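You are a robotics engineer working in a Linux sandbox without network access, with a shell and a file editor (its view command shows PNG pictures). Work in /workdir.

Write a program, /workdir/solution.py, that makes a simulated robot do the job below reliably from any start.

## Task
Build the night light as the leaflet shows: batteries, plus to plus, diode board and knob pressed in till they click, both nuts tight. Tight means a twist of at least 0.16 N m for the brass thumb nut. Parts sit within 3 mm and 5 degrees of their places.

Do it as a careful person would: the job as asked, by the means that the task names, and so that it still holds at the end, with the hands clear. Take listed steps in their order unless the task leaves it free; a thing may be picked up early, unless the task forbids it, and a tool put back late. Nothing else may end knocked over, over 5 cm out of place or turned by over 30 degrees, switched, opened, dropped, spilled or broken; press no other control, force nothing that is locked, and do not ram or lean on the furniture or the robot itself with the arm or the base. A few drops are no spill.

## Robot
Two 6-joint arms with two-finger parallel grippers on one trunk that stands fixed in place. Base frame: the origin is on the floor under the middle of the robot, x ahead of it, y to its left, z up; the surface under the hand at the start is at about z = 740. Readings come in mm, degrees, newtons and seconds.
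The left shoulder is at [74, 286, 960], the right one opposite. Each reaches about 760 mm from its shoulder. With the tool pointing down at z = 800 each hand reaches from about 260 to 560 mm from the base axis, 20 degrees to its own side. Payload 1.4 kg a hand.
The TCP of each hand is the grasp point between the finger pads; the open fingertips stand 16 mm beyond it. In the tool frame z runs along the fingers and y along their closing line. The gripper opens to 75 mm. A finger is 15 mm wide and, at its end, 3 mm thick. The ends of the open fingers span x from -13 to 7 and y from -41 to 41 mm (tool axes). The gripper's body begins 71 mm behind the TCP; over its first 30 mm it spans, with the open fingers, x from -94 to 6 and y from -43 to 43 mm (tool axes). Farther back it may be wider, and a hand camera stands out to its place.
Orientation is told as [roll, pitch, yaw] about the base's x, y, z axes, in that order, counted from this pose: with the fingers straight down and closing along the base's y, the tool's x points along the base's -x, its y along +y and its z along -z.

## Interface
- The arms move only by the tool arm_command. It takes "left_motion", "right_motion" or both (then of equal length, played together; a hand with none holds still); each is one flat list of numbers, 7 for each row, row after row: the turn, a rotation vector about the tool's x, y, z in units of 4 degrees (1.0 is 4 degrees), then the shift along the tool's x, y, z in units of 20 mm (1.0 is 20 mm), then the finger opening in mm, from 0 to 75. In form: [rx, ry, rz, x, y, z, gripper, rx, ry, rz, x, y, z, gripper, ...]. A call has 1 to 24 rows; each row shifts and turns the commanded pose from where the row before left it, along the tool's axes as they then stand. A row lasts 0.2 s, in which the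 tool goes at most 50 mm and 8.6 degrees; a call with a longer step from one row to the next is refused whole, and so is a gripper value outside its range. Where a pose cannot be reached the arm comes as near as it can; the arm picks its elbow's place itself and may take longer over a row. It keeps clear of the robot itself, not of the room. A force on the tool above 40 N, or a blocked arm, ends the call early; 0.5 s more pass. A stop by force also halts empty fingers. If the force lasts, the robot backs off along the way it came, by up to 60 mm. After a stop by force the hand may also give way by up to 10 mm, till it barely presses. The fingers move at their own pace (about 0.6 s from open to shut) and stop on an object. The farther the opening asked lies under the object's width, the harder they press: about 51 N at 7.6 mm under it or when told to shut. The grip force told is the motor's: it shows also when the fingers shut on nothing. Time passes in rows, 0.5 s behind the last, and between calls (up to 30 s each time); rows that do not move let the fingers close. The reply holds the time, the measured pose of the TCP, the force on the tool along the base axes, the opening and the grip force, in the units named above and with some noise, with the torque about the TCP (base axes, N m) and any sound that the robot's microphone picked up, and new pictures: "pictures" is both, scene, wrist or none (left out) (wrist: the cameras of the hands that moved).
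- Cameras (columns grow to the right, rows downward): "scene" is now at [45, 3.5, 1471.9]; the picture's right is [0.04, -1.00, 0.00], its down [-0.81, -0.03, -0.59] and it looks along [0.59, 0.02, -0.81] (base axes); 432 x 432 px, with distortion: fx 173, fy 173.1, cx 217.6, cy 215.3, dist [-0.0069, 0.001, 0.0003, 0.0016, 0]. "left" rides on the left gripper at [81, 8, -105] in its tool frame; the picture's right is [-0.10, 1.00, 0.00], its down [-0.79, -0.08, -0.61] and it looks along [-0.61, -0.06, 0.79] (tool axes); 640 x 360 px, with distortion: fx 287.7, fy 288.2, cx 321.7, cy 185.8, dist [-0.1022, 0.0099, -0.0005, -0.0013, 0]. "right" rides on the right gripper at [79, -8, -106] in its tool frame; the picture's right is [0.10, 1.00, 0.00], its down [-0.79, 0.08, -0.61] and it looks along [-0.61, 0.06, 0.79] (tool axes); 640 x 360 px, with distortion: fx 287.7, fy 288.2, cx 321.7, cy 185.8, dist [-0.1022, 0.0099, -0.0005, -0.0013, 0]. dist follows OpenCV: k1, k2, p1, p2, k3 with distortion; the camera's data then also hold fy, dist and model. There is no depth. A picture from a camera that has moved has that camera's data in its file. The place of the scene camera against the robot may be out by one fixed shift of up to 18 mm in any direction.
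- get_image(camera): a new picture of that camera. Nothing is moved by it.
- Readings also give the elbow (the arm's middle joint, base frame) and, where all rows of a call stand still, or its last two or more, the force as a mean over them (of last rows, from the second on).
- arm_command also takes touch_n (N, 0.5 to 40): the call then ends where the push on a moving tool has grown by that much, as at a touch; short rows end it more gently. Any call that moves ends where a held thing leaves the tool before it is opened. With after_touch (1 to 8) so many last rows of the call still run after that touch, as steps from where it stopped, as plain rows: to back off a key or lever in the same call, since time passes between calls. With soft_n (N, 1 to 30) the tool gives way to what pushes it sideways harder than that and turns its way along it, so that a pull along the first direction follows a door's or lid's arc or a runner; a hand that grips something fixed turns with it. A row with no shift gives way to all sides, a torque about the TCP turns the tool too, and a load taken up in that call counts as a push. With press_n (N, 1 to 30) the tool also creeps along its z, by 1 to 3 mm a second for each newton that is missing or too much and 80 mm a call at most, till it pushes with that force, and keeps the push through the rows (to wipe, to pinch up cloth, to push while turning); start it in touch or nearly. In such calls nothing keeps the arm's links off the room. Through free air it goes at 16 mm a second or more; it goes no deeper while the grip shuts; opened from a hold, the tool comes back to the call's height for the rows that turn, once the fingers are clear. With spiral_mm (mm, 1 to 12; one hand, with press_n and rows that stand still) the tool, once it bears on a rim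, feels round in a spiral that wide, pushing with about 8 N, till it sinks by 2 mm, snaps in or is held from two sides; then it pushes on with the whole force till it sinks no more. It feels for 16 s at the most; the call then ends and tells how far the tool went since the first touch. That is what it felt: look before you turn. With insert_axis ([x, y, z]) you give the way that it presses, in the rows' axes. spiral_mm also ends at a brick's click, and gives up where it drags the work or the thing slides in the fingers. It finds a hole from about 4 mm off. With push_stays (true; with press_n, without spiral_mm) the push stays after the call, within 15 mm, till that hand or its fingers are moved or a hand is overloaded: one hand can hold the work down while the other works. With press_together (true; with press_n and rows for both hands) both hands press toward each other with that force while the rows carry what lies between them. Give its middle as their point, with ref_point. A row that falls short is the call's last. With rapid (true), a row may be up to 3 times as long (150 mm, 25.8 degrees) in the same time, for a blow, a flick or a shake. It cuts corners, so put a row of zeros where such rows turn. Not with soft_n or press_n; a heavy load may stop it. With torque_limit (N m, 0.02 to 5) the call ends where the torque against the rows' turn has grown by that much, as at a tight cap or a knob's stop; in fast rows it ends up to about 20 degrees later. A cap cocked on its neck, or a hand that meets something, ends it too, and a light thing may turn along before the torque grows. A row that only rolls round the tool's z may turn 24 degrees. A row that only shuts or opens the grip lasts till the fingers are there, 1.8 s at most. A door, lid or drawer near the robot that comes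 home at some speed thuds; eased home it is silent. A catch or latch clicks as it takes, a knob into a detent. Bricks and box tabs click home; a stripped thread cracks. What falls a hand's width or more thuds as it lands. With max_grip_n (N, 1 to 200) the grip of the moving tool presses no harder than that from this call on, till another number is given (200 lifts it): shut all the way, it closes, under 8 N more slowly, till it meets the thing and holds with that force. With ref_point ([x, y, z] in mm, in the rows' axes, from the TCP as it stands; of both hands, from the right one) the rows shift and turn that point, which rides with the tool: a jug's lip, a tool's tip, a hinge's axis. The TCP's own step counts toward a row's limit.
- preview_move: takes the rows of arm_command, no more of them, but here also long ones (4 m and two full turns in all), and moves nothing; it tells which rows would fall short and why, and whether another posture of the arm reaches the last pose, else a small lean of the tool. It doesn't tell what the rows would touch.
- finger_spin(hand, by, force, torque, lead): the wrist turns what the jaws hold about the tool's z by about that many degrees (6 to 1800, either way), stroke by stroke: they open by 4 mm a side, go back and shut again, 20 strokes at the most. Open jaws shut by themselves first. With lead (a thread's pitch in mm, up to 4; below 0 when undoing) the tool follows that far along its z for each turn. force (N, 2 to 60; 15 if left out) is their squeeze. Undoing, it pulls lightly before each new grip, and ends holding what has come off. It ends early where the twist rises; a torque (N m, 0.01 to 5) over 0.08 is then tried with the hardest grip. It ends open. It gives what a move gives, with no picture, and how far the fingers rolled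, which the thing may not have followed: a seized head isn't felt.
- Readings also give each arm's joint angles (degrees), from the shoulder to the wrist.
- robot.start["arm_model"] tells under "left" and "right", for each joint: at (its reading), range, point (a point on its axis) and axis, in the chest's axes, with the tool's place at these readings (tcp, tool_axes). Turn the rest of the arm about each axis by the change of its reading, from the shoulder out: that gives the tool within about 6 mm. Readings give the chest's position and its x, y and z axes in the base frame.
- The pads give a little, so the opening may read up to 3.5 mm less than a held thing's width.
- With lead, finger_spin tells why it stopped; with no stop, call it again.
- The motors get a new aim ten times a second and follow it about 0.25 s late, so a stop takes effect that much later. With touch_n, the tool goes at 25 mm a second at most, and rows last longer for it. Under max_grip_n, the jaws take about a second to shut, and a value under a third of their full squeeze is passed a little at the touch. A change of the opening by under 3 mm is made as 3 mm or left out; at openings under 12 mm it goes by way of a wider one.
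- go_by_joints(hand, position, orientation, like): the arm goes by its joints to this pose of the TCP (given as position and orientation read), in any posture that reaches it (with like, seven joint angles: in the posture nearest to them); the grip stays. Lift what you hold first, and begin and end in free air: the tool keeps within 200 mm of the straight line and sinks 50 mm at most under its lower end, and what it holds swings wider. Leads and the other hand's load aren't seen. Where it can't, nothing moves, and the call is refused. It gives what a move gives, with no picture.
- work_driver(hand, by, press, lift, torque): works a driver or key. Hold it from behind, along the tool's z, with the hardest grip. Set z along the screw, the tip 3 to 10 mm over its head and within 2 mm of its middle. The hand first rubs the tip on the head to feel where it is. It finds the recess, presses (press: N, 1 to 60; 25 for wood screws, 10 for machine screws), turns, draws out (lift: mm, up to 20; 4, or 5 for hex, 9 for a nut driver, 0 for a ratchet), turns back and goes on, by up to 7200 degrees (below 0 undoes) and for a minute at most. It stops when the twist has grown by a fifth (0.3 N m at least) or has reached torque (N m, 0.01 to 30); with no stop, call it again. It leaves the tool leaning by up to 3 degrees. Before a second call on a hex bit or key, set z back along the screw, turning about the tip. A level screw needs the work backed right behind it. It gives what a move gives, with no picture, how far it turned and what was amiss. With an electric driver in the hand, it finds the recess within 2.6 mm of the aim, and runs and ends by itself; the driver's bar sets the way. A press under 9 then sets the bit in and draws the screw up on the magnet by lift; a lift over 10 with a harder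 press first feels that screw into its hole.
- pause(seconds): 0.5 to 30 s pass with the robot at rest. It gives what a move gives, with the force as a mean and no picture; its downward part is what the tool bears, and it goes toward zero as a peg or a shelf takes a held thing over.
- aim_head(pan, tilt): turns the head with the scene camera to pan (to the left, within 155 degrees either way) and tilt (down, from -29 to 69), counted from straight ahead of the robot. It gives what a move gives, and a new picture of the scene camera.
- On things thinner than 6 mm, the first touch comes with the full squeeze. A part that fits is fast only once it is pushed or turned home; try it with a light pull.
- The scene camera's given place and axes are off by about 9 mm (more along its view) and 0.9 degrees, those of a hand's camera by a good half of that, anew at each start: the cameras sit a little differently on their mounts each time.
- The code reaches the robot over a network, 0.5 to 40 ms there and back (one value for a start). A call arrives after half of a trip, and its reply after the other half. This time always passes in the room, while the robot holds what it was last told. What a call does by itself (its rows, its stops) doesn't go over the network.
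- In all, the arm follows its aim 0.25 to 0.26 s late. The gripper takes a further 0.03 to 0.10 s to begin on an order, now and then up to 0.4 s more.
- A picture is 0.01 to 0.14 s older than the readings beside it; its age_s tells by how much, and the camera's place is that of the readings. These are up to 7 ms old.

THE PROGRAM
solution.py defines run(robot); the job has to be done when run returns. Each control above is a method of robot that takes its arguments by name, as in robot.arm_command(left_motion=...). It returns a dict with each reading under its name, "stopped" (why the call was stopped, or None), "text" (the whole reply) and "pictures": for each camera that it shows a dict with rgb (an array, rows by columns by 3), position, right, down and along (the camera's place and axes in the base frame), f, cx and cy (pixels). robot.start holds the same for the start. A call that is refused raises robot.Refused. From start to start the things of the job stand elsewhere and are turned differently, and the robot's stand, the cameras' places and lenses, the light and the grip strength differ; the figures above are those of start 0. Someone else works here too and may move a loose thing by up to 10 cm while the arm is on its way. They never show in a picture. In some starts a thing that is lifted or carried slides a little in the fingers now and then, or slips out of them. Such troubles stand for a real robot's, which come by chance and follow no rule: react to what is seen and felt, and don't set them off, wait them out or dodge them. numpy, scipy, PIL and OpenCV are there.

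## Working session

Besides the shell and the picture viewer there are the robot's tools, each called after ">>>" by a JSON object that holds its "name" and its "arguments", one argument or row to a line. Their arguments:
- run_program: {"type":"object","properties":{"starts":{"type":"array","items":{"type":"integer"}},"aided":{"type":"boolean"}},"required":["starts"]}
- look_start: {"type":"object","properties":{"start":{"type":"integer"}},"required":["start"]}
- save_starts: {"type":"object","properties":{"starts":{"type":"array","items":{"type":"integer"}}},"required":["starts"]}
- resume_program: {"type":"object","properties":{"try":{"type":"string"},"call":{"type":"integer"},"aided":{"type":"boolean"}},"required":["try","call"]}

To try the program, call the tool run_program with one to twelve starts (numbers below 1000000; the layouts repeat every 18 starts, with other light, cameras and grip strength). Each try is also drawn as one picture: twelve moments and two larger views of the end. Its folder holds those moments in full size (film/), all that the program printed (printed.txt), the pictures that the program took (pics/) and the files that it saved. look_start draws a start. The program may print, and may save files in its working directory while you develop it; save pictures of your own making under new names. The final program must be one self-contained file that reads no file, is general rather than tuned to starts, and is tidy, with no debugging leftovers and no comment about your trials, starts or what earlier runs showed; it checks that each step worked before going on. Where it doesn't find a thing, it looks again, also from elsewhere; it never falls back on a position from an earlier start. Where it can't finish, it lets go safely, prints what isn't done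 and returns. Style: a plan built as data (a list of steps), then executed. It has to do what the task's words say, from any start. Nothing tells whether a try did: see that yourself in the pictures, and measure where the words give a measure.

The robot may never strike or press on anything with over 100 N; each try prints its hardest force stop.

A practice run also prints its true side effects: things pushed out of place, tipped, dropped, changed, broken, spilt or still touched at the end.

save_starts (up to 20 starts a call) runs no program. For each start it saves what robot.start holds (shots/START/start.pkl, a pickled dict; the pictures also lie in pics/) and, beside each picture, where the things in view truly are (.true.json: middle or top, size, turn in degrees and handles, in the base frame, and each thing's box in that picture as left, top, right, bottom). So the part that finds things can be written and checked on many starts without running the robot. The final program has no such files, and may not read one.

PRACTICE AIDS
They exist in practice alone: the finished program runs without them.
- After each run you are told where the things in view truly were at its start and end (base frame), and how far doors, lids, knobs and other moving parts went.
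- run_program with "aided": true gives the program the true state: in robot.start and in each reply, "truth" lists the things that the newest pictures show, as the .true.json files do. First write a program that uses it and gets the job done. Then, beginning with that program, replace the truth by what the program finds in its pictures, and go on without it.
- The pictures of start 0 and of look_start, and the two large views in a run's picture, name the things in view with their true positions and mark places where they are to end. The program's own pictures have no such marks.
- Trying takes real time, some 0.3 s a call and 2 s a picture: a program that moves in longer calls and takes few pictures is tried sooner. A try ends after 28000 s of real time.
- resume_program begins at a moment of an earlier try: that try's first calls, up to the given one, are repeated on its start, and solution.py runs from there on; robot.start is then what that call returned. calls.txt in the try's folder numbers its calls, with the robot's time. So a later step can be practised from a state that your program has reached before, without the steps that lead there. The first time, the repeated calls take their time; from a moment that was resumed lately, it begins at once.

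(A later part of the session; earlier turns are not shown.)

```bash
cd /workdir && wc -l src/*.py && cat tools/build.sh && ls
```

```text
   207 src/m1_geometry.py
   153 src/m2_shapes.py
   167 src/m3_parts.py
   463 src/m4_belief.py
   157 src/m5_arm.py
   358 src/m6_planner.py
   233 src/m7_search.py
   429 src/m8_job.py
   498 src/m9_plan.py
    71 src/z_debug.py
  2736 total
#!/bin/bash
# build.sh dev|final
cd /workdir
if [ "$1" = final ]; then cat src/m[1-9]*.py | grep -v '# dbg$' > solution.py; else cat src/m[1-9]*.py src/z_debug.py > solution.py; fi
python3 -m py_compile solution.py && wc -l solution.py
__pycache__
fits
pics
runs
shots
solution.py
src
src_032
src_034
src_035
src_037
src_038
src_039
start0
tools
view
```

```bash
cd /workdir && cat src/m1_geometry.py src/m2_shapes.py src/m3_parts.py
```

```text
"""Builds the night light kit with two soft arms and their wrist cameras.

Lengths are in millimetres, angles in degrees, forces in newtons. Poses are 4x4
matrices, twists are [shift, turn]. One Kalman filter holds the errors of both
arms and cameras and the poses of all things; it is fed by fitting edge models
to the pictures. The job itself is the list PLAN at the end of the file.
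"""
import contextlib
import functools
import itertools
from typing import Callable, NamedTuple

import cv2
import numpy as np
from scipy.optimize import linprog

RAD = np.pi / 180
TABLE_Z = 740.0
UP = np.array([0.0, 0.0, 1.0])


class Trouble(Exception):
    """A step did not work out; lost is a thing that has to be looked for anew."""

    def __init__(self, message, lost=None):
        super().__init__(message)
        self.lost = lost


# ---------------------------------------------------------------- geometry

def pose(shift=(0, 0, 0), turn=(0, 0, 0)):
    T = np.eye(4)
    T[:3, :3] = cv2.Rodrigues(np.asarray(turn, float) * RAD)[0]
    T[:3, 3] = shift
    return T


def rx(angle):
    return pose(turn=(angle, 0, 0))


def ry(angle):
    return pose(turn=(0, angle, 0))


def rz(angle):
    return pose(turn=(0, 0, angle))


def at(x=0.0, y=0.0, z=0.0, yaw=0.0):
    return pose((x, y, z), (0, 0, yaw))


def from_twist(twist):
    return pose(twist[:3], twist[3:6])


def to_twist(T):
    return np.r_[T[:3, 3], cv2.Rodrigues(np.ascontiguousarray(T[:3, :3]))[0].ravel() / RAD]


def inverse(T):
    out = np.eye(4)
    out[:3, :3] = T[:3, :3].T
    out[:3, 3] = -T[:3, :3].T @ T[:3, 3]
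    return out


def moved(T, points):
    return np.asarray(points, float) @ T[:3, :3].T + T[:3, 3]


def shifted(T, shift):
    out = T.copy()
    out[..., :3, 3] += shift
    return out


def adjoint(T):
    """Carries a twist from the frame T into the frame that T is given in."""
    out = np.zeros((6, 6))
    out[:3, :3] = out[3:, 3:] = T[:3, :3]
    out[:3, 3:] = RAD * np.cross(T[:3, 3], T[:3, :3].T).T
    return out


def yaw_of(T):
    return np.arctan2(T[1, 0], T[0, 0]) / RAD


def tilt_of(T):
    return np.arccos(np.clip(T[2, 2], -1, 1)) / RAD


def wrapped(angle):
    return (angle + 180) % 360 - 180


def unit(v):
    v = np.asarray(v, float)
    return v / (np.linalg.norm(v, axis=-1, keepdims=True) + 1e-12)


# -------------------------------------------------------------- kinematics

DOWN = ry(180)
WRIST_TO_TCP = np.array([44.0, 0.0, 166.3])
FLANGE_TO_TOOL = DOWN @ pose(WRIST_TO_TCP)
UPPER_ARM, FOREARM, FOREARM_BEND, WRIST_LINK = 264.0, np.hypot(245, 60), np.arctan2(60, 245), 74.0
JOINT_LOW = np.array([-140.0, -22, 20, -86, 10, -116])
JOINT_HIGH = np.array([160.0, 112, 168, 86, 170, 116])
STAND_FRONT, STAND_TOP = 167.0, 866.0
HAND_CORNERS = np.array([(x, way * y, z) for way in (1, -1) for x, y, z in (
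    (7, 45, 16), (7, 52, -45), (-15, 45, 0), (-35, 48, -20), (-55, 52, -35), (-75, 52, -44), (-98, 52, -48),
    (66, 22, -88), (96, 22, -88), (96, 22, -122))], float)
STIFFNESS = np.array([80.0, 80, 80, 10, 10, 10]) * RAD
SHOULDER = np.eye(6)[1]


def shoulder(sign):
    return np.array([60.0, 300.0 * sign, 960.0])


def read_pose(reply, side):
    roll, pitch, yaw = reply[side + "_orientation"]
    return pose(reply[side + "_position"]) @ rz(yaw) @ ry(pitch) @ rx(roll) @ DOWN


def pose_reading(T):
    """The position and the orientation that a tool pose reads as."""
    R = T @ DOWN
    angles = np.array([np.arctan2(R[2, 1], R[2, 2]), -np.arcsin(R[2, 0]), np.arctan2(R[1, 0], R[0, 0])]) / RAD
    return {"position": T[:3, 3].tolist(), "orientation": angles.tolist()}


def hinge(shift, axis, angle):
    """Poses that shift and then turn about a coordinate axis, for angles of any shape."""
    T = np.zeros(np.shape(angle) + (4, 4)) + np.eye(4)
    i, j = (axis + 1) % 3, (axis + 2) % 3
    T[..., i, i] = T[..., j, j] = np.cos(angle * RAD)
    T[..., j, i], T[..., i, j], T[..., :3, 3] = np.sin(angle * RAD), -np.sin(angle * RAD), shift
    return T


def chain(sign, q):
    """The tool's pose, and a point and the axis of each joint, for joint angles of any leading shape."""
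    links = ((shoulder(sign), 2, -sign, 0), ((20, 0, 0), 1, 1, 0), ((0, 0, UPPER_ARM), 1, 1, 90),
             ((245, 0, 60), 1, 1, 90), ((0, 0, -WRIST_LINK), 0, sign, 90), ((0, 0, 0), 2, sign, 0))
    T, points, axes = np.eye(4), [], []
    for angle, (shift, axis, way, zero) in zip(np.moveaxis(q, -1, 0), links):
        T = T @ hinge(shift, axis, way * (angle - zero))
        points.append(T[..., :3, 3])
        axes.append(way * T[..., :3, axis])
    return T @ FLANGE_TO_TOOL, np.stack(points, -2), np.stack(axes, -2)


def joints_for(sign, T):
    """Joint angles for tool poses of any leading shape; NaN where out of reach."""
    R = T[..., :3, :3]
    w = T[..., :3, 3] - R @ WRIST_TO_TCP - shoulder(sign)
    swing = np.arctan2(w[..., 1], w[..., 0])
    c, s = np.cos(swing)[..., None], np.sin(swing)[..., None]
    M = R @ DOWN[:3, :3]
    ahead, across = c * M[..., 0, :] + s * M[..., 1, :], c * M[..., 1, :] - s * M[..., 0, :]
    pitch = np.arctan2(ahead[..., 2], M[..., 2, 2])
    lean = np.arcsin(np.clip(-across[..., 2], -1, 1))
    roll = np.arctan2(across[..., 0], across[..., 1])
    out = np.hypot(w[..., 0], w[..., 1]) + WRIST_LINK * np.sin(pitch) - 20
    up = w[..., 2] + WRIST_LINK * np.cos(pitch)
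    cosine = (out ** 2 + up ** 2 - UPPER_ARM ** 2 - FOREARM ** 2) / (2 * UPPER_ARM * FOREARM)
    bend = np.where(abs(cosine) < 1, np.arccos(np.clip(cosine, -1, 1)), np.nan)
    q2 = np.arctan2(out, up) - np.arctan2(FOREARM * np.sin(bend), UPPER_ARM + FOREARM * np.cos(bend))
    q3 = bend + FOREARM_BEND
    return np.stack([-sign * swing, q2, q3, pitch + np.pi - q2 - q3,
                     np.pi / 2 + sign * lean, sign * roll], -1) / RAD


def read_motors(reply, side, sign):
    """The joint angles that agree best with both the rounded angles and the rounded pose of a reply."""
    q = np.delete(reply[side + "_joint angles"], 2)
    (tool, points, axes), T = chain(sign, q), read_pose(reply, side)
    J = np.c_[RAD * np.cross(axes, tool[:3, 3] - points), axes]
    miss = np.r_[(T - tool)[:3, 3], to_twist(T @ inverse(tool))[3:]]
    return q + np.linalg.solve(J @ J.T + np.eye(6), J @ miss)


def joint_room(q):
    """Degrees left to the nearest joint limit."""
    return np.nan_to_num(np.minimum(q - JOINT_LOW, JOINT_HIGH - q), nan=-99).min(-1)


def stand_gap(sign, q, sink=0.0):
    """How far the hand stays from the robot's own stand, even if it is sent lower by sink."""
    tool = chain(sign, q)[0]
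    corners = HAND_CORNERS @ np.swapaxes(tool[..., :3, :3], -1, -2) + tool[..., None, :3, 3]
    return np.maximum(corners[..., 0] - STAND_FRONT, corners[..., 2] - sink - STAND_TOP).min(-1)


def weight_torques(sign, q):
    """Roughly the torques (N m) that the arm's own weight puts on joints 2 to 5."""
    tool, points, axes = chain(sign, q)
    masses = ((1.0, moved(tool, (-44, 0, -110)), 5), (0.8, points[3], 3), (1.2, points[2], 2))
    out = np.zeros(6)
    for mass, centre, last in masses:
        out[:last] += (axes * np.cross(centre - points, (0, 0, -9.8e-3 * mass))).sum(1)[:last]
    return out[1:5]


# ------------------------------------------------------------- edge models
# A shape gives the edges that show from an eye point, one row for each sample:
# position, tangent, outward direction, and the colour in which the inside is
# richer than the outside.

DARK, LIGHT, GREY = (-1, -1, -1), (1, 1, 1), (-1, -0.3, 0.3)
WHITE, WOOD, WALNUT = (0, 0.3, 1), (1, 1, 0.5), (1, 0.2, -0.6)
YELLOW, BRASS = (0.6, 0.5, -1), (0.25, 0.1, -1)
BLUE, GREEN, RUSSET = (-1, -0.4, 0.8), (-1, 0.5, -0.6), (0.8, -1, -0.3)
# The panes' colours are blind to the edges between pale wood and its dark slots.
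AMBER, LEAF, AZURE = (1, -0.7, -0.55), (-0.78, 1, -0.2), (-0.65, 0, 1)


def rounded(half_x, half_y, radius=0.0, centre=(0, 0), step=3.0):
    """Points and outward normals along a rectangle with round corners."""
    points, normals = [], []
    for normal, reach, half in (((1, 0), half_x, half_y), ((0, 1), half_y, half_x),
                                ((-1, 0), half_x, half_y), ((0, -1), half_y, half_x)):
        normal, along = np.array(normal, float), np.array([-normal[1], normal[0]], float)
        count = int(round(2 * (half - radius) / step))
        for s in (np.arange(count) + 0.5) / max(count, 1) * 2 - 1:
            points.append(normal * reach + along * s * (half - radius))
            normals.append(normal)
        count = max(3, int(round(radius * np.pi / 2 / step))) if radius else 0
        for angle in (np.arange(count) + 0.5) / max(count, 1) * np.pi / 2:
            out = normal * np.cos(angle) + along * np.sin(angle)
            points.append(normal * (reach - radius) + along * (half - radius) + out * radius)
            normals.append(out)
    return np.array(points) + centre, np.array(normals)


def circle(radius, centre=(0, 0), step=2.0):
    return rounded(radius, radius, radius, centre, step)


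def polygon(corners, step=3.0):
    """Points and outward normals along an open, counter-clockwise chain of corners."""
    points, normals = [], []
    for a, b in zip(np.array(corners[:-1], float), np.array(corners[1:], float)):
        count = max(1, int(np.linalg.norm(b - a) / step))
        for s in (np.arange(count) + 1) / (count + 1):
            points.append(a + (b - a) * s)
            normals.append(unit([b[1] - a[1], a[0] - b[0]]))
    return np.array(points), np.array(normals)


def stroke(half_x, half_y, centre, count=3):
    """Points and outward normals on the two sides of a stroke along y."""
    points = [(way * half_x, y) for way in (1, -1) for y in np.linspace(-half_y, half_y, count)]
    return np.array(points) + centre, np.sign(points) * (1, 0)


def inward(outline):
    return outline[0], -outline[1]


def flat_edges(outline, z, colour):
    points, normals = outline
    zero = np.zeros(len(points))
    return np.c_[points, zero + z, -normals[:, 1], normals[:, 0], zero, normals, zero,
                 np.tile(unit(colour), (len(points), 1))]


def mark(outline, z, colour):
    """An outline that shows whole on a top face."""
    edges = flat_edges(outline, z, colour)
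    return lambda eye: edges


def prism(outline, bottom, top, colour, top_colour=None):
    """The silhouette of an upright wall."""
    low, high = flat_edges(outline, bottom, colour), flat_edges(outline, top, top_colour or colour)

    def seen(eye):
        facing = (unit(eye - high[:, :3]) * high[:, 6:9]).sum(1)
        return np.concatenate([edges[facing < 0] if beyond else edges[facing > 0.06]
                               for edges, beyond in ((low, eye[2] < bottom), (high, eye[2] > top))])
    return seen


def brink(outline, z, colour, least=0.1):
    """The upper edge of a wall, where that wall shows."""
    edges = flat_edges(outline, z, colour)
    return lambda eye: edges[(unit(eye - edges[:, :3]) * edges[:, 6:9]).sum(1) > least]


def rod(start, end, radius, colour, step=2.0):
    """The two side lines of a cylinder."""
    start, end = np.array(start, float), np.array(end, float)
    axis, count = unit(end - start), max(2, int(np.linalg.norm(end - start) / step))
    spine = start + (end - start) * ((np.arange(count) + 0.5) / count)[:, None]

    def seen(eye):
        toward = eye - start - axis * ((eye - start) @ axis)
        sine = radius / max(np.linalg.norm(toward), radius * 1.01)
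        sides = [unit(toward) * sine + np.cross(axis, unit(toward)) * way * np.sqrt(1 - sine ** 2)
                 for way in (1, -1)]
        return np.concatenate([np.c_[spine + out * radius, np.tile(np.r_[axis, out, unit(colour)], (count, 1))]
                               for out in sides])
    return seen


def turned(T, shape):
    """A shape that is given in the frame T."""
    back = inverse(T)

    def seen(eye):
        e = shape(moved(back, eye))
        return np.c_[moved(T, e[:, :3]), e[:, 3:6] @ T[:3, :3].T, e[:, 6:9] @ T[:3, :3].T, e[:, 9:]]
    return seen


def box(x, y, z):
    return np.array([x, y, z], float).T


# The outer front edge and the inner back edge of a finger, from its tip on:
# tool x, distance from the pad's plane, tool z.
FINGER_FRONT = np.array([(6.7, 2.8, 15.8), (7.0, 7.4, -11.4), (8.6, 16.0, -36.5)])
FINGER_BACK = np.array([(-3.9, 0.2, 16.6), (-17.7, 0.2, 1.1), (-46.8, 2.0, -32.0)])


def finger_edges(opening):
    rows = []
    for way in (1, -1):
        def place(p):
            return np.array([p[0], way * (p[1] + opening / 2), p[2]])
        tip = [FINGER_FRONT[0] * (1, 0.35, 1), FINGER_FRONT[0] * (1, 0.65, 1)]
        lines = [(tip, (0, 0, 1), 3), (FINGER_FRONT[0:2], (0, way, 0), 12), (FINGER_FRONT[1:3], (0, way, 0), 16)]
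        if opening > 28:
            lines += [(FINGER_BACK[0:2], (0, -way, 0), 12), (FINGER_BACK[1:3], (0, -way, 0), 12)]
        for (a, b), out, count in lines:
            a, b = place(a), place(b)
            rows += [np.r_[a + (b - a) * s, unit(b - a), out, unit(DARK)] for s in np.linspace(0.12, 0.88, count)]
    return np.array(rows)


def hand_solids(opening):
    """Boxes that cover a hand up to its wrist, in the tool's frame."""
    slabs = ((-12, 6, 8, 18), (-20, 8, 0, 8), (-30, 10, -12, 0), (-44, 15, -26, -12), (-70, 22, -42, -26), (-98, 28, -52, -42))
    fingers = [box((back, 9), sorted((way * opening / 2, way * (opening / 2 + thick))), zs) for back, thick, *zs in slabs for way in (1, -1)]
    return fingers + [box((-100, 9), (-52, 52), (-86, -48)), box((-100, 12), (-55, 55), (-290, -86)), box((0, 108), (-28, 28), (-135, -79))]


def finger_corners(opening, way):
    """Corners of the two convex pieces of a finger."""
    inner = FINGER_FRONT * (1, 0, 1)
    root = [(7, 30, -52), (7, 0, -52), (-90, 0, -48), (-90, 25, -48)]
    pieces = (np.r_[FINGER_FRONT[:2], inner[:2], FINGER_BACK[:2]],
              np.r_[FINGER_FRONT[1:], inner[1:], FINGER_BACK[1:], root])
    return [(piece + (0, opening / 2, 0)) * (1, way, 1) for piece in pieces]


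# ------------------------------------------------------------------- parts
# Every part has its origin in the middle of its underside, with x along its
# length; a battery has it in its centre, with x toward the plus end.

FEET, BASE_WEIGHT = 3.0, 7.0
SLATE_TOP, DECK, LAYER = 7.75, 14.55, 10.0
POST_X, POST_TOP, SHAFT_X, SHAFT_TOP = 104.0, 52.0, -24.0, 55.0
SLOT_X, SLOT_PITCH = 40.0, 16.0
CLIP_X, CLIP_Y, CLIP_FLOOR = -62.0, 11.5, 18.2
RAIL_TOP = 16.0
PLATE, WINDOW = rounded(117, 29, 10.3), inward(rounded(92, 23.1))


class Kind:
    """What one sort of thing looks like, the boxes that it fills, and the axis about which it is round.

    If it is boxy, the boxes also tell which of its own edges it hides. In other light it may show other shapes.
    """

    def __init__(self, name, shapes, solids, spins=None, boxy=True, other_shapes=None):
        self.name, self.solids, self.spins = name, np.array(solids), spins
        self.looks = [shapes, other_shapes] if other_shapes else [shapes]
        self.boxy, self.upright, self.tipped = boxy and spins is None, self, self
        self.low, self.high = self.solids[:, 0].min(0), self.solids[:, 1].max(0)
        self.corners = np.array(list(itertools.product(*zip(self.low, self.high))))

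    def edges(self, eye, look=0):
        return np.concatenate([shape(eye) for shape in self.looks[look]])


def post_holes():
    return [mark(circle(3.05, (x, 0), 1.5), LAYER, DARK) for x in (-POST_X, POST_X)]


def slots(z):
    return [mark(rounded(40, 1.95, 0, (SLOT_X, y), 2.5), z, DARK) for y in (-SLOT_PITCH, 0, SLOT_PITCH)]


def ring_solids(bottom, top):
    return ([box((-92, 92), ys, (bottom, top)) for ys in ((-29, -23), (23, 29))]
            + [box(xs, (-29, 29), (bottom, top)) for xs in ((-117, -92), (92, 117))])


def base_kind(layers, wired=True):
    """The base with so many of its three layers on it, and with the diode board or without."""
    top = DECK + layers * LAYER
    shapes = [prism(rounded(125, 45), -0.4, SLATE_TOP, DARK)]
    shapes += [mark(stroke(1.1, 1.6, (x, -37)), 8.5, LIGHT) for x in (-24, -13, -9, -4.1, 3.1, 9.5, 20.6, 24.6, 29.5)]
    shapes += [[mark(PLATE, top, WALNUT)],
               [mark(PLATE, top, WALNUT), brink(WINDOW, top, LIGHT)],
               [prism(rim, top - LAYER, top, WHITE) for rim in (PLATE, WINDOW)],
               [mark(PLATE, top, WOOD), *slots(top), brink(PLATE, top - LAYER, DARK, 0.3), brink(PLATE, top - 2 * LAYER, LIGHT, 0.3)]][layers]
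    solids = [box((-125, 125), (-45, 45), (-FEET, SLATE_TOP)), box((-28, -20), (-4, 4), (DECK, SHAFT_TOP)),
              box((-117, 117), (-29, 29), (SLATE_TOP, top if layers == 3 else DECK))]
    solids += [box((x - 3, x + 3), (-3, 3), (DECK, POST_TOP)) for x in (-POST_X, POST_X)]
    if layers < 3:
        shapes += [prism(rounded(6.5, 6.5, 0, (SHAFT_X - 0.4, 0), 2), DECK, 27.2, GREEN)]
        solids += [box((-31, -17), (-7, 7), (DECK, 27))]
        solids += [box((x - 1, x + 1), (y - 5, y + 5), (DECK, 28.5)) for x in (-89, -35) for y in (-CLIP_Y, CLIP_Y)]
        solids += [box((-67, -57), (y - 2, y + 2), (DECK, 32)) for y in (-20.5, -2.2, 2.2, 20.5)]
        solids += ring_solids(DECK, top) if layers else [box((x - 2, x + 2), (-2, 2), (DECK, 23)) for x in (SLOT_X - 35, SLOT_X + 35)]
    if wired and layers < 3:
        shapes += [turned(at(SLOT_X, 0, DECK), DIODE.edges)]
        solids += list(DIODE.solids + (SLOT_X, 0, DECK))
    for y in () if layers else (-CLIP_Y, CLIP_Y):
        shapes += [mark(rounded(3.9, 1.3, 0, (-79, y), 2), DECK, LIGHT), mark(stroke(1.2, 2.5, (-45, y + 0.6), 2), DECK, LIGHT),
                   mark(stroke(3.5, 0.3, (-45, y + 0.6), 2), DECK, LIGHT), prism(stroke(8, 5, (CLIP_X, y), 5), DECK, CLIP_FLOOR, GREY)]
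    return Kind("base", shapes, solids)


def walnut_frame_kind():
    shapes = [shape for rim in (PLATE, WINDOW) for shape in (prism(rim, 0, LAYER, DARK, RUSSET), brink(rim, LAYER, LIGHT))]
    return Kind("walnut frame", shapes + post_holes(), ring_solids(0, LAYER))


def white_frame_kind():
    """Its walls show where they are lit or stand before something dark; else only its face does."""
    walls, face = [prism(rim, 0, LAYER, WHITE) for rim in (PLATE, WINDOW)], [mark(rim, LAYER, WHITE) for rim in (PLATE, WINDOW)]
    return Kind("white frame", walls + post_holes(), ring_solids(0, LAYER), other_shapes=face + post_holes())


def top_kind():
    shapes = [mark(PLATE, LAYER, WOOD), mark(circle(4.3, (SHAFT_X, 0), 1.5), LAYER, DARK)]
    return Kind("top plate", shapes + slots(LAYER) + post_holes(), [box((-117, 117), (-29, 29), (0, LAYER))])


def diode_kind():
    lamps = [mark(rounded(2.2, 2.2, 0, (x, y), 4), 10.6, YELLOW) for x in (-32, -16, 0, 16, 32) for y in (-16, 0, 16)]
    return Kind("diode board", lamps + [mark(rounded(48, 21, 3.5), 10, WHITE)], [box((-48, 48), (-21, 21), (0, 10))])


def battery_kind():
    lying = ry(90)

    def rim(x, colour, way, on_skyline):
        """The arc of the mantle at x, with the colour on its side against the way."""
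        ring = flat_edges(circle(7, step=1.5), 0, colour)
        radial = ring[:, 6:9] @ lying[:3, :3].T
        edges = np.c_[radial * 6.75 + (x, 0, 0), np.cross((1, 0, 0), radial), np.tile((way, 0, 0), (len(ring), 1)), ring[:, 9:]]

        def seen(eye):
            facing = (unit(eye - edges[:, :3]) * radial).sum(1)
            if on_skyline and (eye[0] - x) * way > 0:
                return np.c_[edges[:, :6], radial, edges[:, 9:]][facing < -0.35]
            return edges[facing > 0.35]
        return seen
    shapes = [rod((-24, 0, 0), (8, 0, 0), 6.85, BLUE), rod((11, 0, 0), (23, 0, 0), 7.2, WHITE),
              rim(-25, BLUE, -1, True), rim(9.7, BLUE, 1, False), rim(23.8, WHITE, 1, True)]
    return Kind("battery", shapes, [box((-25, 25), (-7, 7), (-7, 7))], spins=0)


def round_kind(name, radius, bottom, top, colour):
    shapes = [prism(circle(radius, step=1.0), bottom, top, colour), rod((0, 0, bottom + 1), (0, 0, top - 1), radius + 0.1, colour)]
    return Kind(name, shapes, [box((-radius, radius), (-radius, radius), (0, 14))], spins=2)


def fallen_kind(tipped):
    """The way in which a round part lies a quarter turn before it lies as tipped: on its side, with x toward its top, or upside down."""
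    kind, on_side = tipped.upright, tipped.upright is tipped
    T = at(z=kind.high[0] if on_side else 7) @ ry(90 if on_side else 180) @ at(z=-7)
    fallen = Kind(kind.name, [turned(T, kind.edges)], [np.sort(moved(T, kind.solids[0]), 0).round(2)], None if on_side else 2, False)
    fallen.upright, fallen.tipped = kind, tipped
    return fallen


def pane_kind(name, colour, half_outline):
    """A pane stands in its x-z plane; the outline runs up its +x side from the shoulder."""
    corners = [(0, 0), (39, 0), (39, 18), *half_outline]
    faces = turned(rx(90), prism(polygon(corners + [(-x, z) for x, z in corners[-2::-1]]), -2, 2, colour))
    ends, rim = flat_edges(stroke(46, 1.2, (0, 0), 4), 18, colour), polygon(half_outline, 1)[0]

    def seen(eye):
        edges = np.r_[faces(eye), ends]
        x, y, z = (edges[:, :3] + np.multiply.outer(np.arange(-89, 90, 2), unit(eye - edges[:, :3]))).T
        top = np.interp(abs(x), *np.transpose(half_outline[:0:-1]), right=0)
        return edges[~((abs(y) < 1.9) & (z < top - 0.5) & (z > np.where(abs(x) < 38.5, 0.5, 18.5))).any(1)]
    levels = np.r_[18, np.linspace(half_outline[1][1], half_outline[-1][1], 7)]
    slabs = [(rim[rim[:, 1] > low + 2, 0].max(), (low, high)) for low, high in itertools.pairwise(levels)]
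    return Kind(name, [seen], [box((-half, half), (-2, 2), zs) for half, zs in [(39, (0, 18)), *slabs]], boxy=False)


TOP, DIODE, BATTERY = top_kind(), diode_kind(), battery_kind()
WALNUT_FRAME, WHITE_FRAME = walnut_frame_kind(), white_frame_kind()
LAYERS = [WALNUT_FRAME, WHITE_FRAME, TOP]
# The base takes on a new look with each of these parts.
BASE, GROWTH = base_kind(0, False), dict(zip([DIODE, *LAYERS], map(base_kind, range(4))))
STAGES = [BASE, *GROWTH.values()]
NUT = round_kind("nut", 11.55, 3.7, 13.4, BRASS)
KNOB = round_kind("knob", 9.65, -0.6, 13.1, DARK)
ON_SIDE = {kind: fallen_kind(kind) for kind in (NUT, KNOB)}
UPSIDE_DOWN = {kind: fallen_kind(ON_SIDE[kind]) for kind in ON_SIDE}
SUN = [(27 * np.cos(a * RAD), 32 + 27 * np.sin(a * RAD)) for a in range(0, 91, 10)]
ORANGE_PANE = pane_kind("orange pane", AMBER, [(46, 18), (46, 31)] + SUN)
GREEN_PANE = pane_kind("green pane", LEAF, [(46, 18), (46, 46.5), (33, 78), (21, 52), (0, 94)])
BLUE_PANE = pane_kind("blue pane", AZURE, [(46, 18), (46, 82), (32, 104), (22, 94), (0, 128)])
PANES = [ORANGE_PANE, GREEN_PANE, BLUE_PANE]
PANE_BOARD = Kind("pane board",
                  [mark(polygon([(-135, -8), (-135, -122)], 4), 6, WALNUT), mark(polygon([(-127, -130), (127, -130)], 4), 6, WALNUT),
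                   mark(polygon([(135, -122), (135, -8)], 4), 6, WALNUT), mark(polygon([(135, 8), (135, 122)], 4), 20, WALNUT),
                   mark(polygon([(127, 130), (-127, 130)], 4), 20, WALNUT), mark(polygon([(-135, 122), (-135, 8)], 4), 20, WALNUT),
                   brink(polygon([(-127, 0), (127, 0)], 4), 20, LIGHT)],
                  [box((-135, 135), (-130, 130), (0, 6)), box((-135, 135), (0, 130), (0, 20))]
                  + [box((-99, -79), (y - 1.5, y + 1.5), (0, 10)) for y in (-40, -60, -90, -110)])
FRAME_BOARD = Kind("frame board", [mark(rounded(135, 130, 8, step=4), 6, WALNUT)],
                   [box((-135, 135), (-130, 130), (0, 6))] + [box((x - 5, x + 5), (-126, 126), (0, RAIL_TOP)) for x in (-96, 96)])
```

```bash
cd /workdir && cat src/m4_belief.py
```

```text
# ------------------------------------------------------------------ belief

class Belief:
    """Error-state Kalman filter. Its members own a slice of the state each."""

    SIZE = 200

    def __init__(self):
        self.P = np.zeros((self.SIZE, self.SIZE))
        self.members, self.used = [], 0

    def enrol(self, member, count):
        self.members.append(member)
        self.used += count
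        return slice(self.used - count, self.used)

    def reset(self, slot, covariance):
        self.P[slot, :] = self.P[:, slot] = 0
        self.P[slot, slot] = covariance

    @contextlib.contextmanager
    def supposing(self):
        """Whatever is learnt within this context is forgotten after it."""
        saved = [(owner, {name: value.copy() if isinstance(value, np.ndarray) else value for name, value in vars(owner).items()})
                 for owner in (self, *self.members)]
        yield
        for owner, state in saved:
            vars(owner).update(state)

    def absorb(self, linearise, information, gradient):
        """Takes in a quadratic cost on a deviation; linearise() gives the deviation and its Jacobian."""
        total = np.zeros(self.SIZE)
        for _ in range(3):
            deviation, A = linearise()
            gain = self.P @ A.T @ np.linalg.inv(np.eye(len(A)) + information @ A @ self.P @ A.T)
            step = -gain @ (gradient + information @ (deviation - A @ total)) - total
            total += step
            for member in self.members:
                member.correct(step[member.slot])
        self.P -= gain @ information @ A @ self.P
        self.P = (self.P + self.P.T) / 2


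class Thing:
    """A thing whose pose is known relative to its holder: an arm, another thing or the room."""

    def __init__(self, belief, kind):
        self.belief, self.kind, self.name = belief, kind, kind.name
        self.holder, self.local, self.known, self.dropped = None, np.eye(4), False, False
        self.slot = belief.enrol(self, 6)

    @property
    def pose(self):
        return self.local if self.holder is None else self.holder.pose @ self.local

    @property
    def position(self):
        return self.pose[:3, 3]

    def correct(self, step):
        self.local = self.local @ from_twist(step)

    def twists(self):
        """How the state's errors move the thing in the room."""
        out = np.zeros((6, Belief.SIZE)) if self.holder is None else self.holder.twists()
        out[:, self.slot] += adjoint(self.pose)
        return out

    def noise(self, sigma, frame):
        A = adjoint(inverse(self.pose) @ (pose(self.position) if frame is None else frame)) * sigma
        if self.kind.spins is not None:
            A[3 + self.kind.spins] = 0
        return A @ A.T

    def put(self, T, sigma, holder=None, frame=None):
        """Sets the pose, with errors sigma in the given frame (the room's axes by default)."""
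        self.holder, self.known = holder, True
        self.local = T if holder is None else inverse(holder.pose) @ T
        self.belief.reset(self.slot, self.noise(sigma, frame))

    def forget(self):
        """Leaves the pose as a mere hint of where to look."""
        self.local, self.holder, self.known = self.pose, None, False

    def loosen(self, sigma, frame=None):
        self.belief.P[self.slot, self.slot] += self.noise(sigma, frame)


def camera_pose(picture):
    left, _, right = np.linalg.svd(np.array([picture[k] for k in ("right", "down", "along")]).T)
    T = pose(picture["position"])
    T[:3, :3] = left @ right
    return T


class ArmModel:
    """Where an arm's tool and camera truly are, given the motors' readings."""

    OFFSET, SAG, MOUNT, LENS, SLACK, STANCE = (slice(a, b) for a, b in itertools.pairwise((0, 6, 10, 16, 19, 25, 31)))
    SIGMA = np.array([0.5, 0.25, 0.2, 2.7, 1.8, 2.7, 0.03, 0.06, 0.25, 0.3, 3, 3, 6, 0.5, 0.4, 0.4, 0.4, 1.5, 1.5])
    SLACK_SIGMA = np.array([0.13, 0.08, 0.1, 0.13, 0.13, 0.13])
    BACKLASH = np.array([0.17, 0.07, 0.05, 0.11, 0.12, 0.11])

    def __init__(self, belief, side, reply, picture):
        self.belief, self.side, self.sign = belief, side, 1 if side == "left" else -1
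        self.slot, self.errors = belief.enrol(self, 31), np.zeros(31)
        self.errors[self.SAG] = 0.05, 0.1, 0.8, 0.5
        # However far the joints are off, the tool's place reads about right in the middle of the arm's range.
        self.middle = at(400, 300 * self.sign, 850)
        home = joints_for(self.sign, self.middle @ DOWN)
        tool, points, axes = chain(self.sign, home)
        self.errors[self.STANCE] = *(tool - chain(self.sign, home + self.bias(home))[0])[:3, 3], 0, -0.55, 0
        spread = np.eye(31)
        spread[self.STANCE][:3, self.OFFSET] = -RAD * np.cross(axes, tool[:3, 3] - points).T
        spread *= np.r_[self.SIGMA, self.SLACK_SIGMA, 1.5, 1.5, 1.5, 0.2, 0.3, 0]
        belief.reset(self.slot, spread @ spread.T)
        self.mount = inverse(read_pose(reply, side)) @ camera_pose(picture)
        self.motors = read_motors(reply, side, self.sign)
        self.lag, self.opening = np.zeros(6), reply[side + "_opening"]

    def correct(self, step):
        self.errors += step

    def bias(self, motors):
        """True joint angles less the motors' angles, apart from the backlash."""
        out = self.errors[self.OFFSET] + self.errors[self.SLACK]
        out[1:5] += self.errors[self.SAG] * weight_torques(self.sign, motors)
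        return out

    @property
    def stance(self):
        """How the whole arm is displaced."""
        return self.middle @ from_twist(self.errors[self.STANCE]) @ inverse(self.middle)

    def chain(self, joints):
        """The tool's pose and the joints' points and axes, for true joint angles."""
        (tool, points, axes), T = chain(self.sign, joints), self.stance
        return T @ tool, moved(T, points), axes @ T[:3, :3].T

    def joints_for(self, T):
        """True joint angles for tool poses."""
        return joints_for(self.sign, inverse(self.stance) @ T)

    @property
    def joints(self):
        return self.motors + self.bias(self.motors) - self.BACKLASH * self.lag

    @property
    def pose(self):
        return self.chain(self.joints)[0]

    @property
    def eye(self):
        """The camera's pose in the tool's frame."""
        return self.mount @ from_twist(self.errors[self.MOUNT])

    @property
    def camera(self):
        return self.pose @ self.eye

    @property
    def lens(self):
        return self.errors[self.LENS]

    def twists(self):
        _, points, axes = self.chain(self.joints)
        screws = np.c_[RAD * np.cross(points, axes), axes].T
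        out = np.zeros((6, Belief.SIZE))
        own = out[:, self.slot]
        own[:, self.OFFSET] = own[:, self.SLACK] = screws
        own[:, self.SAG] = screws[:, 1:5] * weight_torques(self.sign, self.motors)
        own[:, self.STANCE] = adjoint(self.middle)
        return out

    def camera_twists(self):
        """How the state's errors move the camera and change its lens."""
        out = np.r_[self.twists(), np.zeros((3, Belief.SIZE))]
        own = out[:, self.slot]
        own[:6, self.MOUNT] = adjoint(self.camera)
        own[6:, self.LENS] = np.eye(3)
        return out

    def strain(self, degrees):
        """Allows for the arm having been bent by a load."""
        index = np.arange(Belief.SIZE)[self.slot][self.SLACK]
        self.belief.P[index, index] += degrees ** 2

    def take_reading(self, reply, command=None):
        """Follows the motors; the play in a joint is partly drawn anew when it moves."""
        motors = read_motors(reply, self.side, self.sign)
        travel = abs(motors - self.motors)
        self.lag = np.clip(self.lag + np.where(travel > 0.08, motors - self.motors, 0) / 0.2, -1, 1)
        if command is not None:
            self.lag = np.where(travel > 1, np.clip((command - motors) * 2, -1, 1), self.lag)
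        keep = np.exp(-travel.max() / 25) * np.where(travel > 0.08, 0.9, 0.99)
        index = np.arange(Belief.SIZE)[self.slot][self.SLACK]
        self.errors[self.SLACK] *= keep
        P = self.belief.P
        P[index, :] *= keep[:, None]
        P[:, index] *= keep
        P[index, index] += (1 - keep ** 2) * self.SLACK_SIGMA ** 2
        self.motors, self.opening = motors, reply[self.side + "_opening"]


# ------------------------------------------------------------------ vision

def sample(image, pixels, how=cv2.INTER_LINEAR):
    pixels = np.asarray(pixels, np.float32)
    flat = pixels.reshape(-1, pixels.shape[-2], 2)
    return cv2.remap(image, flat, None, how).reshape(pixels.shape[:-1] + image.shape[2:])


def hidden(points, eye, T, solids, margin=-0.4):
    """Which points lie behind boxes, given in the frame T, as seen from the eye."""
    back = inverse(T)
    start = moved(back, points)[:, None]
    ray = moved(back, eye) - start
    ray = np.where(abs(ray) < 1e-9, 1e-9, ray)
    a, b = (solids[:, 0] - margin - start) / ray, (solids[:, 1] + margin - start) / ray
    enter, leave = np.minimum(a, b).max(2), np.maximum(a, b).min(2)
    return ((enter < leave) & (leave > 0.02) & (enter < 1)).any(1)


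class Hand:
    """An arm's hand, as a thing of exactly known pose."""

    name, known, holder = "hand", True, None

    def __init__(self, arm):
        edges = finger_edges(arm.opening)
        self.kind = Kind(self.name, [lambda eye: edges], hand_solids(arm.opening))
        self.arm, self.twists = arm, arm.twists

    @property
    def pose(self):
        return self.arm.pose


class View:
    """One picture. It is valid until its camera moves."""

    def __init__(self, source, picture, things):
        self.source, self.picture, self.things = source, picture, things
        self.rgb = picture["rgb"]
        self.smooth = cv2.GaussianBlur(self.rgb.astype(np.float32), (0, 0), 0.8)
        self.slopes = [cv2.Sobel(self.smooth, cv2.CV_32F, dx, 1 - dx, scale=1 / 8) for dx in (1, 0)]
        self.draw_mask()

    def draw_mask(self):
        """Marks the pixels that show the room rather than the gripper."""
        self.free = np.ones(self.rgb.shape[:2], np.uint8)
        if isinstance(self.source, ArmModel):
            body = np.array([(x, y, -56) for x in (-98, 7) for y in (-50, 0, 50)] + [(7, -50, -70), (7, 50, -70)])
            for corners in [body] + [c for way in (1, -1) for c in finger_corners(self.source.opening, way)]:
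                pixels = self.project(moved(inverse(self.source.eye), corners))
                cv2.fillConvexPoly(self.free, cv2.convexHull(pixels.round().astype(np.int32)), 0)
            self.free[-60:] = 0
            self.free = cv2.erode(self.free, np.ones((9, 9)))

    def project(self, points, lens_change=0):
        """Pixels of points in the camera's frame."""
        zoom, right, down = self.source.lens + lens_change
        p = self.picture
        k1, k2, p1, p2, k3 = p["dist"]
        depth = np.maximum(points[..., 2], 0.45 * np.hypot(points[..., 0], points[..., 1]) + 1)
        x, y = points[..., 0] / depth, points[..., 1] / depth
        r = x * x + y * y
        bend = 1 + r * (k1 + r * (k2 + r * k3))
        return np.stack([p["f"] * (1 + zoom / 100) * (x * bend + 2 * p1 * x * y + p2 * (r + 2 * x * x)) + p["cx"] + right,
                         p["fy"] * (1 + zoom / 100) * (y * bend + 2 * p2 * x * y + p1 * (r + 2 * y * y)) + p["cy"] + down], -1)

    def pixels(self, points):
        return self.project(moved(inverse(self.source.camera), points))

    def shows(self, pixels, margin=4):
        return ((pixels > margin) & (pixels < np.array(self.free.shape[::-1]) - 1 - margin)).all(-1)

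    def open_to(self, points, but=None):
        """Which points of the room are in plain sight."""
        pixels = self.pixels(points)
        good = self.shows(pixels)
        good[good] = self.free[tuple(pixels[good].round().astype(int).T[::-1])] > 0
        eye = self.source.camera[:3, 3]
        for other in self.things:
            if other.known and other is not but and good.any():
                margin = 1.3 if other.holder is self.source else -0.4
                good[good] = ~hidden(points[good], eye, other.pose, other.kind.solids, margin)
        return good

    def visible_edges(self, thing, relative, look=0):
        eye = inverse(relative)[:3, 3]
        edges = thing.kind.edges(eye, look)
        if not isinstance(thing, Hand):
            edges = edges[self.open_to(moved(self.source.camera @ relative, edges[:, :3]), but=thing)]
            if thing.kind.boxy:
                edges = edges[~hidden(edges[:, :3], eye, np.eye(4), thing.kind.solids)]
        return edges

    def prominence(self, thing):
        """How much of a thing shows, and from how near."""
        relative = inverse(self.source.camera) @ thing.pose
        return len(self.visible_edges(thing, relative)) / np.linalg.norm(relative[:3, 3])

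    def outline(self, edges, relative, lens_change):
        """Pixels of edge samples and their outward normals in the picture."""
        here, ahead, outside = (self.project(moved(relative, edges[:, :3] + 0.05 * step), lens_change)
                                for step in (0, edges[:, 3:6], edges[:, 6:9]))
        normals = unit((ahead - here)[:, ::-1] * (1, -1))
        return here, normals * np.where((normals * (outside - here)).sum(1) < 0, -1, 1)[:, None]

    def contrast(self, pixels, normals, colours, how=cv2.INTER_LINEAR):
        """How steeply the colours fall off along the normals."""
        return -sum((sample(slope, pixels, how) * colours).sum(-1) * normals[..., k] for k, slope in enumerate(self.slopes))

    def slide(self, pixels, normals, colours, reach, swing):
        """Shifts and turns an outline in the picture to where it meets the most contrast."""
        pick = slice(None, None, 1 + len(pixels) // 120)
        centre = pixels.mean(0)
        radius = np.linalg.norm(pixels - centre, axis=1).max()
        steps = np.arange(-int(reach / 2), int(reach / 2) + 1) * 2.0
        shifts = np.stack(np.meshgrid(steps, steps), -1).reshape(-1, 1, 2)
        best, count = (-np.inf, pixels), min(6, int(swing * RAD * radius / 3))
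        for angle in np.arange(-count, count + 1) * swing / max(count, 1):
            placed = (pixels - centre) @ rz(angle)[:2, :2].T + centre
            score = np.clip(self.contrast(placed[pick] + shifts, normals[pick], colours[pick]), -3, 7).mean(1)
            score -= 0.3 * ((shifts ** 2).sum((1, 2)) / reach ** 2 + (angle / swing) ** 2)
            if score.max() > best[0]:
                best = score.max(), placed + shifts[score.argmax()]
        return best[1]

    def snap(self, pixels, normals, colours, reach):
        """The nearest strong edge along each normal, and its strength."""
        offsets = np.arange(-reach - 0.5, reach + 0.6, 0.5)
        slope = self.contrast(pixels[:, None] + normals[:, None] * offsets[:, None],
                              normals[:, None], colours[:, None], cv2.INTER_CUBIC)
        before, mid, after = slope[:, :-2], slope[:, 1:-1], slope[:, 2:]
        peaks = np.where((mid >= before) & (mid > after), mid, 0) * np.exp(-0.5 * (offsets[1:-1] / reach) ** 2)
        k = np.arange(len(pixels)), peaks.argmax(1)
        offset = offsets[1:-1][k[1]] + 0.25 * (before[k] - after[k]) / np.minimum(before[k] - 2 * mid[k] + after[k], -1e-6)
        return pixels + normals * np.clip(offset, -reach - 1, reach + 1)[:, None], peaks[k]

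    def relation(self, thing):
        """The thing's pose in the camera, and how the state's errors change it and the lens."""
        A = self.source.camera_twists()
        A[:6] = adjoint(inverse(thing.pose)) @ (thing.twists() - A[:6])
        return inverse(self.source.camera) @ thing.pose, A

    def fit(self, thing):
        """Fits a thing's edges near where it is believed to be; None if too little of it shows."""
        fits = [self.fit_look(thing, look) for look in range(len(thing.kind.looks))]
        return max(filter(None, fits), key=lambda found: (found.surprise < 5, found.share), default=None)

    def fit_look(self, thing, look, nearer=0.0):
        start, A = self.relation(thing)
        prior = 2 * A @ self.source.belief.P @ A.T
        edges = self.visible_edges(thing, start, look)
        if len(edges) < 14:
            return None

        def distances(change, points, targets, normals):
            def across(c):
                return ((self.project(moved(start @ from_twist(c), points), c[6:]) - targets) * normals).sum(1)
            errors = across(change)
            return errors, np.array([(across(change + 1e-3 * e) - errors) / 1e-3 for e in np.eye(9)]).T

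        change = np.r_[-nearer * start[2, :3], np.zeros(6)]
        pixels, normals = self.outline(edges, start, 0)
        J = distances(change, edges[:, :3], pixels, normals)[1]
        spread = 2.2 * np.sqrt(((J @ prior) * J).sum(1).max())
        reaches = [r for r in (7, 4.5) if r < spread] + [3, 2]
        if spread > 6:
            reaches.insert(0, None)
        for reach in reaches:
            relative = start @ from_twist(change)
            edges = self.visible_edges(thing, relative, look)
            if len(edges) < 14:
                return None
            pixels, normals = self.outline(edges, relative, change[6:])
            if reach is None:
                swing = min(12.0, 2 * np.sqrt(np.diag(prior)[3:6].max())) + 0.1
                targets, trust = self.slide(pixels, normals, edges[:, 9:], min(spread, 50), swing), np.ones(len(edges))
            else:
                targets, strength = self.snap(pixels, normals, edges[:, 9:], reach)
                trust = np.where(strength > 1.5, np.minimum(strength / 6, 1), 0)
            scale, bloat = 0.15 * (reach or 40) + 0.1, 0.0
            for _ in range(3):
                errors, J = distances(change, edges[:, :3], targets, normals)
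                weights = trust / (1 + ((errors - bloat) / scale) ** 2) / (0.3 ** 2 * max(1, len(edges) / 40))
                # Blur moves all edges in or out by a common amount, which is left open.
                common = weights / (weights.sum() + 0.35 ** -2)
                weighted = J * weights[:, None] - np.outer(weights, common @ J)
                information, gradient = J.T @ weighted, errors @ weighted
                step = -prior @ np.linalg.solve(np.eye(9) + information @ prior, gradient - information @ change) - change
                change, gradient, errors = change + step, gradient + information @ step, errors + J @ step
                bloat = common @ errors
        matched = (trust > 0) & (abs(errors - bloat) < 0.8)
        # The model's size and squareness are only so good, which matters for small things.
        blur = 0.4 / np.linalg.norm(edges[:, :3] - edges[:, :3].mean(0), axis=1).max()
        depth = np.r_[inverse(relative)[:3, 3] * blur, np.zeros(6)]
        flaws = np.outer(depth, depth) + np.diag(np.r_[[0.08] * 3, [0.3 * blur / RAD] * 3, 0, 0, 0] ** 2)
        soften = np.linalg.inv(np.eye(9) + information @ flaws)
        return Fit(start @ from_twist(change), self.source.lens + change[6:], soften @ information, soften @ gradient,
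                   matched.mean(), matched.sum(), np.sqrt(max(-change @ gradient, 0)))

    def track(self, thing, slip=None, frame=None, least=0.55, only_slips=False):
        """Corrects the belief by this picture. True if the thing is there, False if not, None if out of sight.

        Where that explains the picture better, the thing is taken to have slipped, by about slip in the frame.
        If nothing else explains it, the arm is taken to have bent as well.
        """
        belief, best = self.source.belief, None
        before, seen = belief.P.copy(), None
        for scale, bend in ((0, 0),) if slip is None else ((0, 0), (0.25, 0), (1, 0), (0.25, 0.2), (1, 0.4)):
            if bend and best and best[0].share >= least:
                break
            if scale:
                thing.loosen(np.multiply(slip, scale), frame)
                self.source.strain(bend)
            found = self.fit(thing)
            if found:
                seen = False
                if found.surprise < 5 and (not best or found.beats(best[0])):
                    best = found, scale, belief.P.copy()
            belief.P[:] = before
            if best and best[0].share > 0.94:
                break
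        note(f"    [{CALLS[0]}{self.source.side[0]}] {thing.name} {bool(best and best[0].share >= least) or seen}", best and f"{best[0].share:.2f}/{best[0].count}/{best[0].surprise:.1f} slip {best[1]}", "" if best or not found else f"{found.share:.2f}/{found.count}/{found.surprise:.1f}")  # dbg
        if not best or best[0].share < least:
            return seen
        if best[1] or not only_slips:
            belief.P[:] = best[2]
            self.accept(thing, best[0])
        return True

    def align(self):
        """Corrects the camera's place on its hand by the open fingers. How near it is to them is found by trying."""
        hand = Hand(self.source)
        fits = [self.fit_look(hand, 0, nearer) for nearer in (0, -7, 7, -14, 14)]
        best = max(fits, key=lambda found: found.share - found.surprise / 50)
        note(f"    [{CALLS[0]}{self.source.side[0]}] hand", [f"{f.share:.2f}/{f.surprise:.1f}" for f in fits])  # dbg
        if best.share > 0.6 and best.surprise < 5:
            self.accept(hand, best)
            self.draw_mask()

    def accept(self, thing, found):
        def linearise():
            relative, A = self.relation(thing)
            return np.r_[to_twist(inverse(found.relative) @ relative), self.source.lens - found.lens], A
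        self.source.belief.absorb(linearise, found.information, found.gradient)


class Fit:
    """The outcome of fitting an edge model: the pose in the camera and the cost around it."""

    def __init__(self, relative, lens, information, gradient, share, count, surprise):
        self.relative, self.lens, self.information, self.gradient = relative, lens, information, gradient
        self.share, self.count, self.surprise = share, count, surprise

    def beats(self, other):
        """Whether it matches clearly more edges than another fit, and leaves clearly fewer unmatched."""
        return self.count > 1.04 * other.count + 3 and 1 - self.share < 0.75 * (1 - other.share)
```

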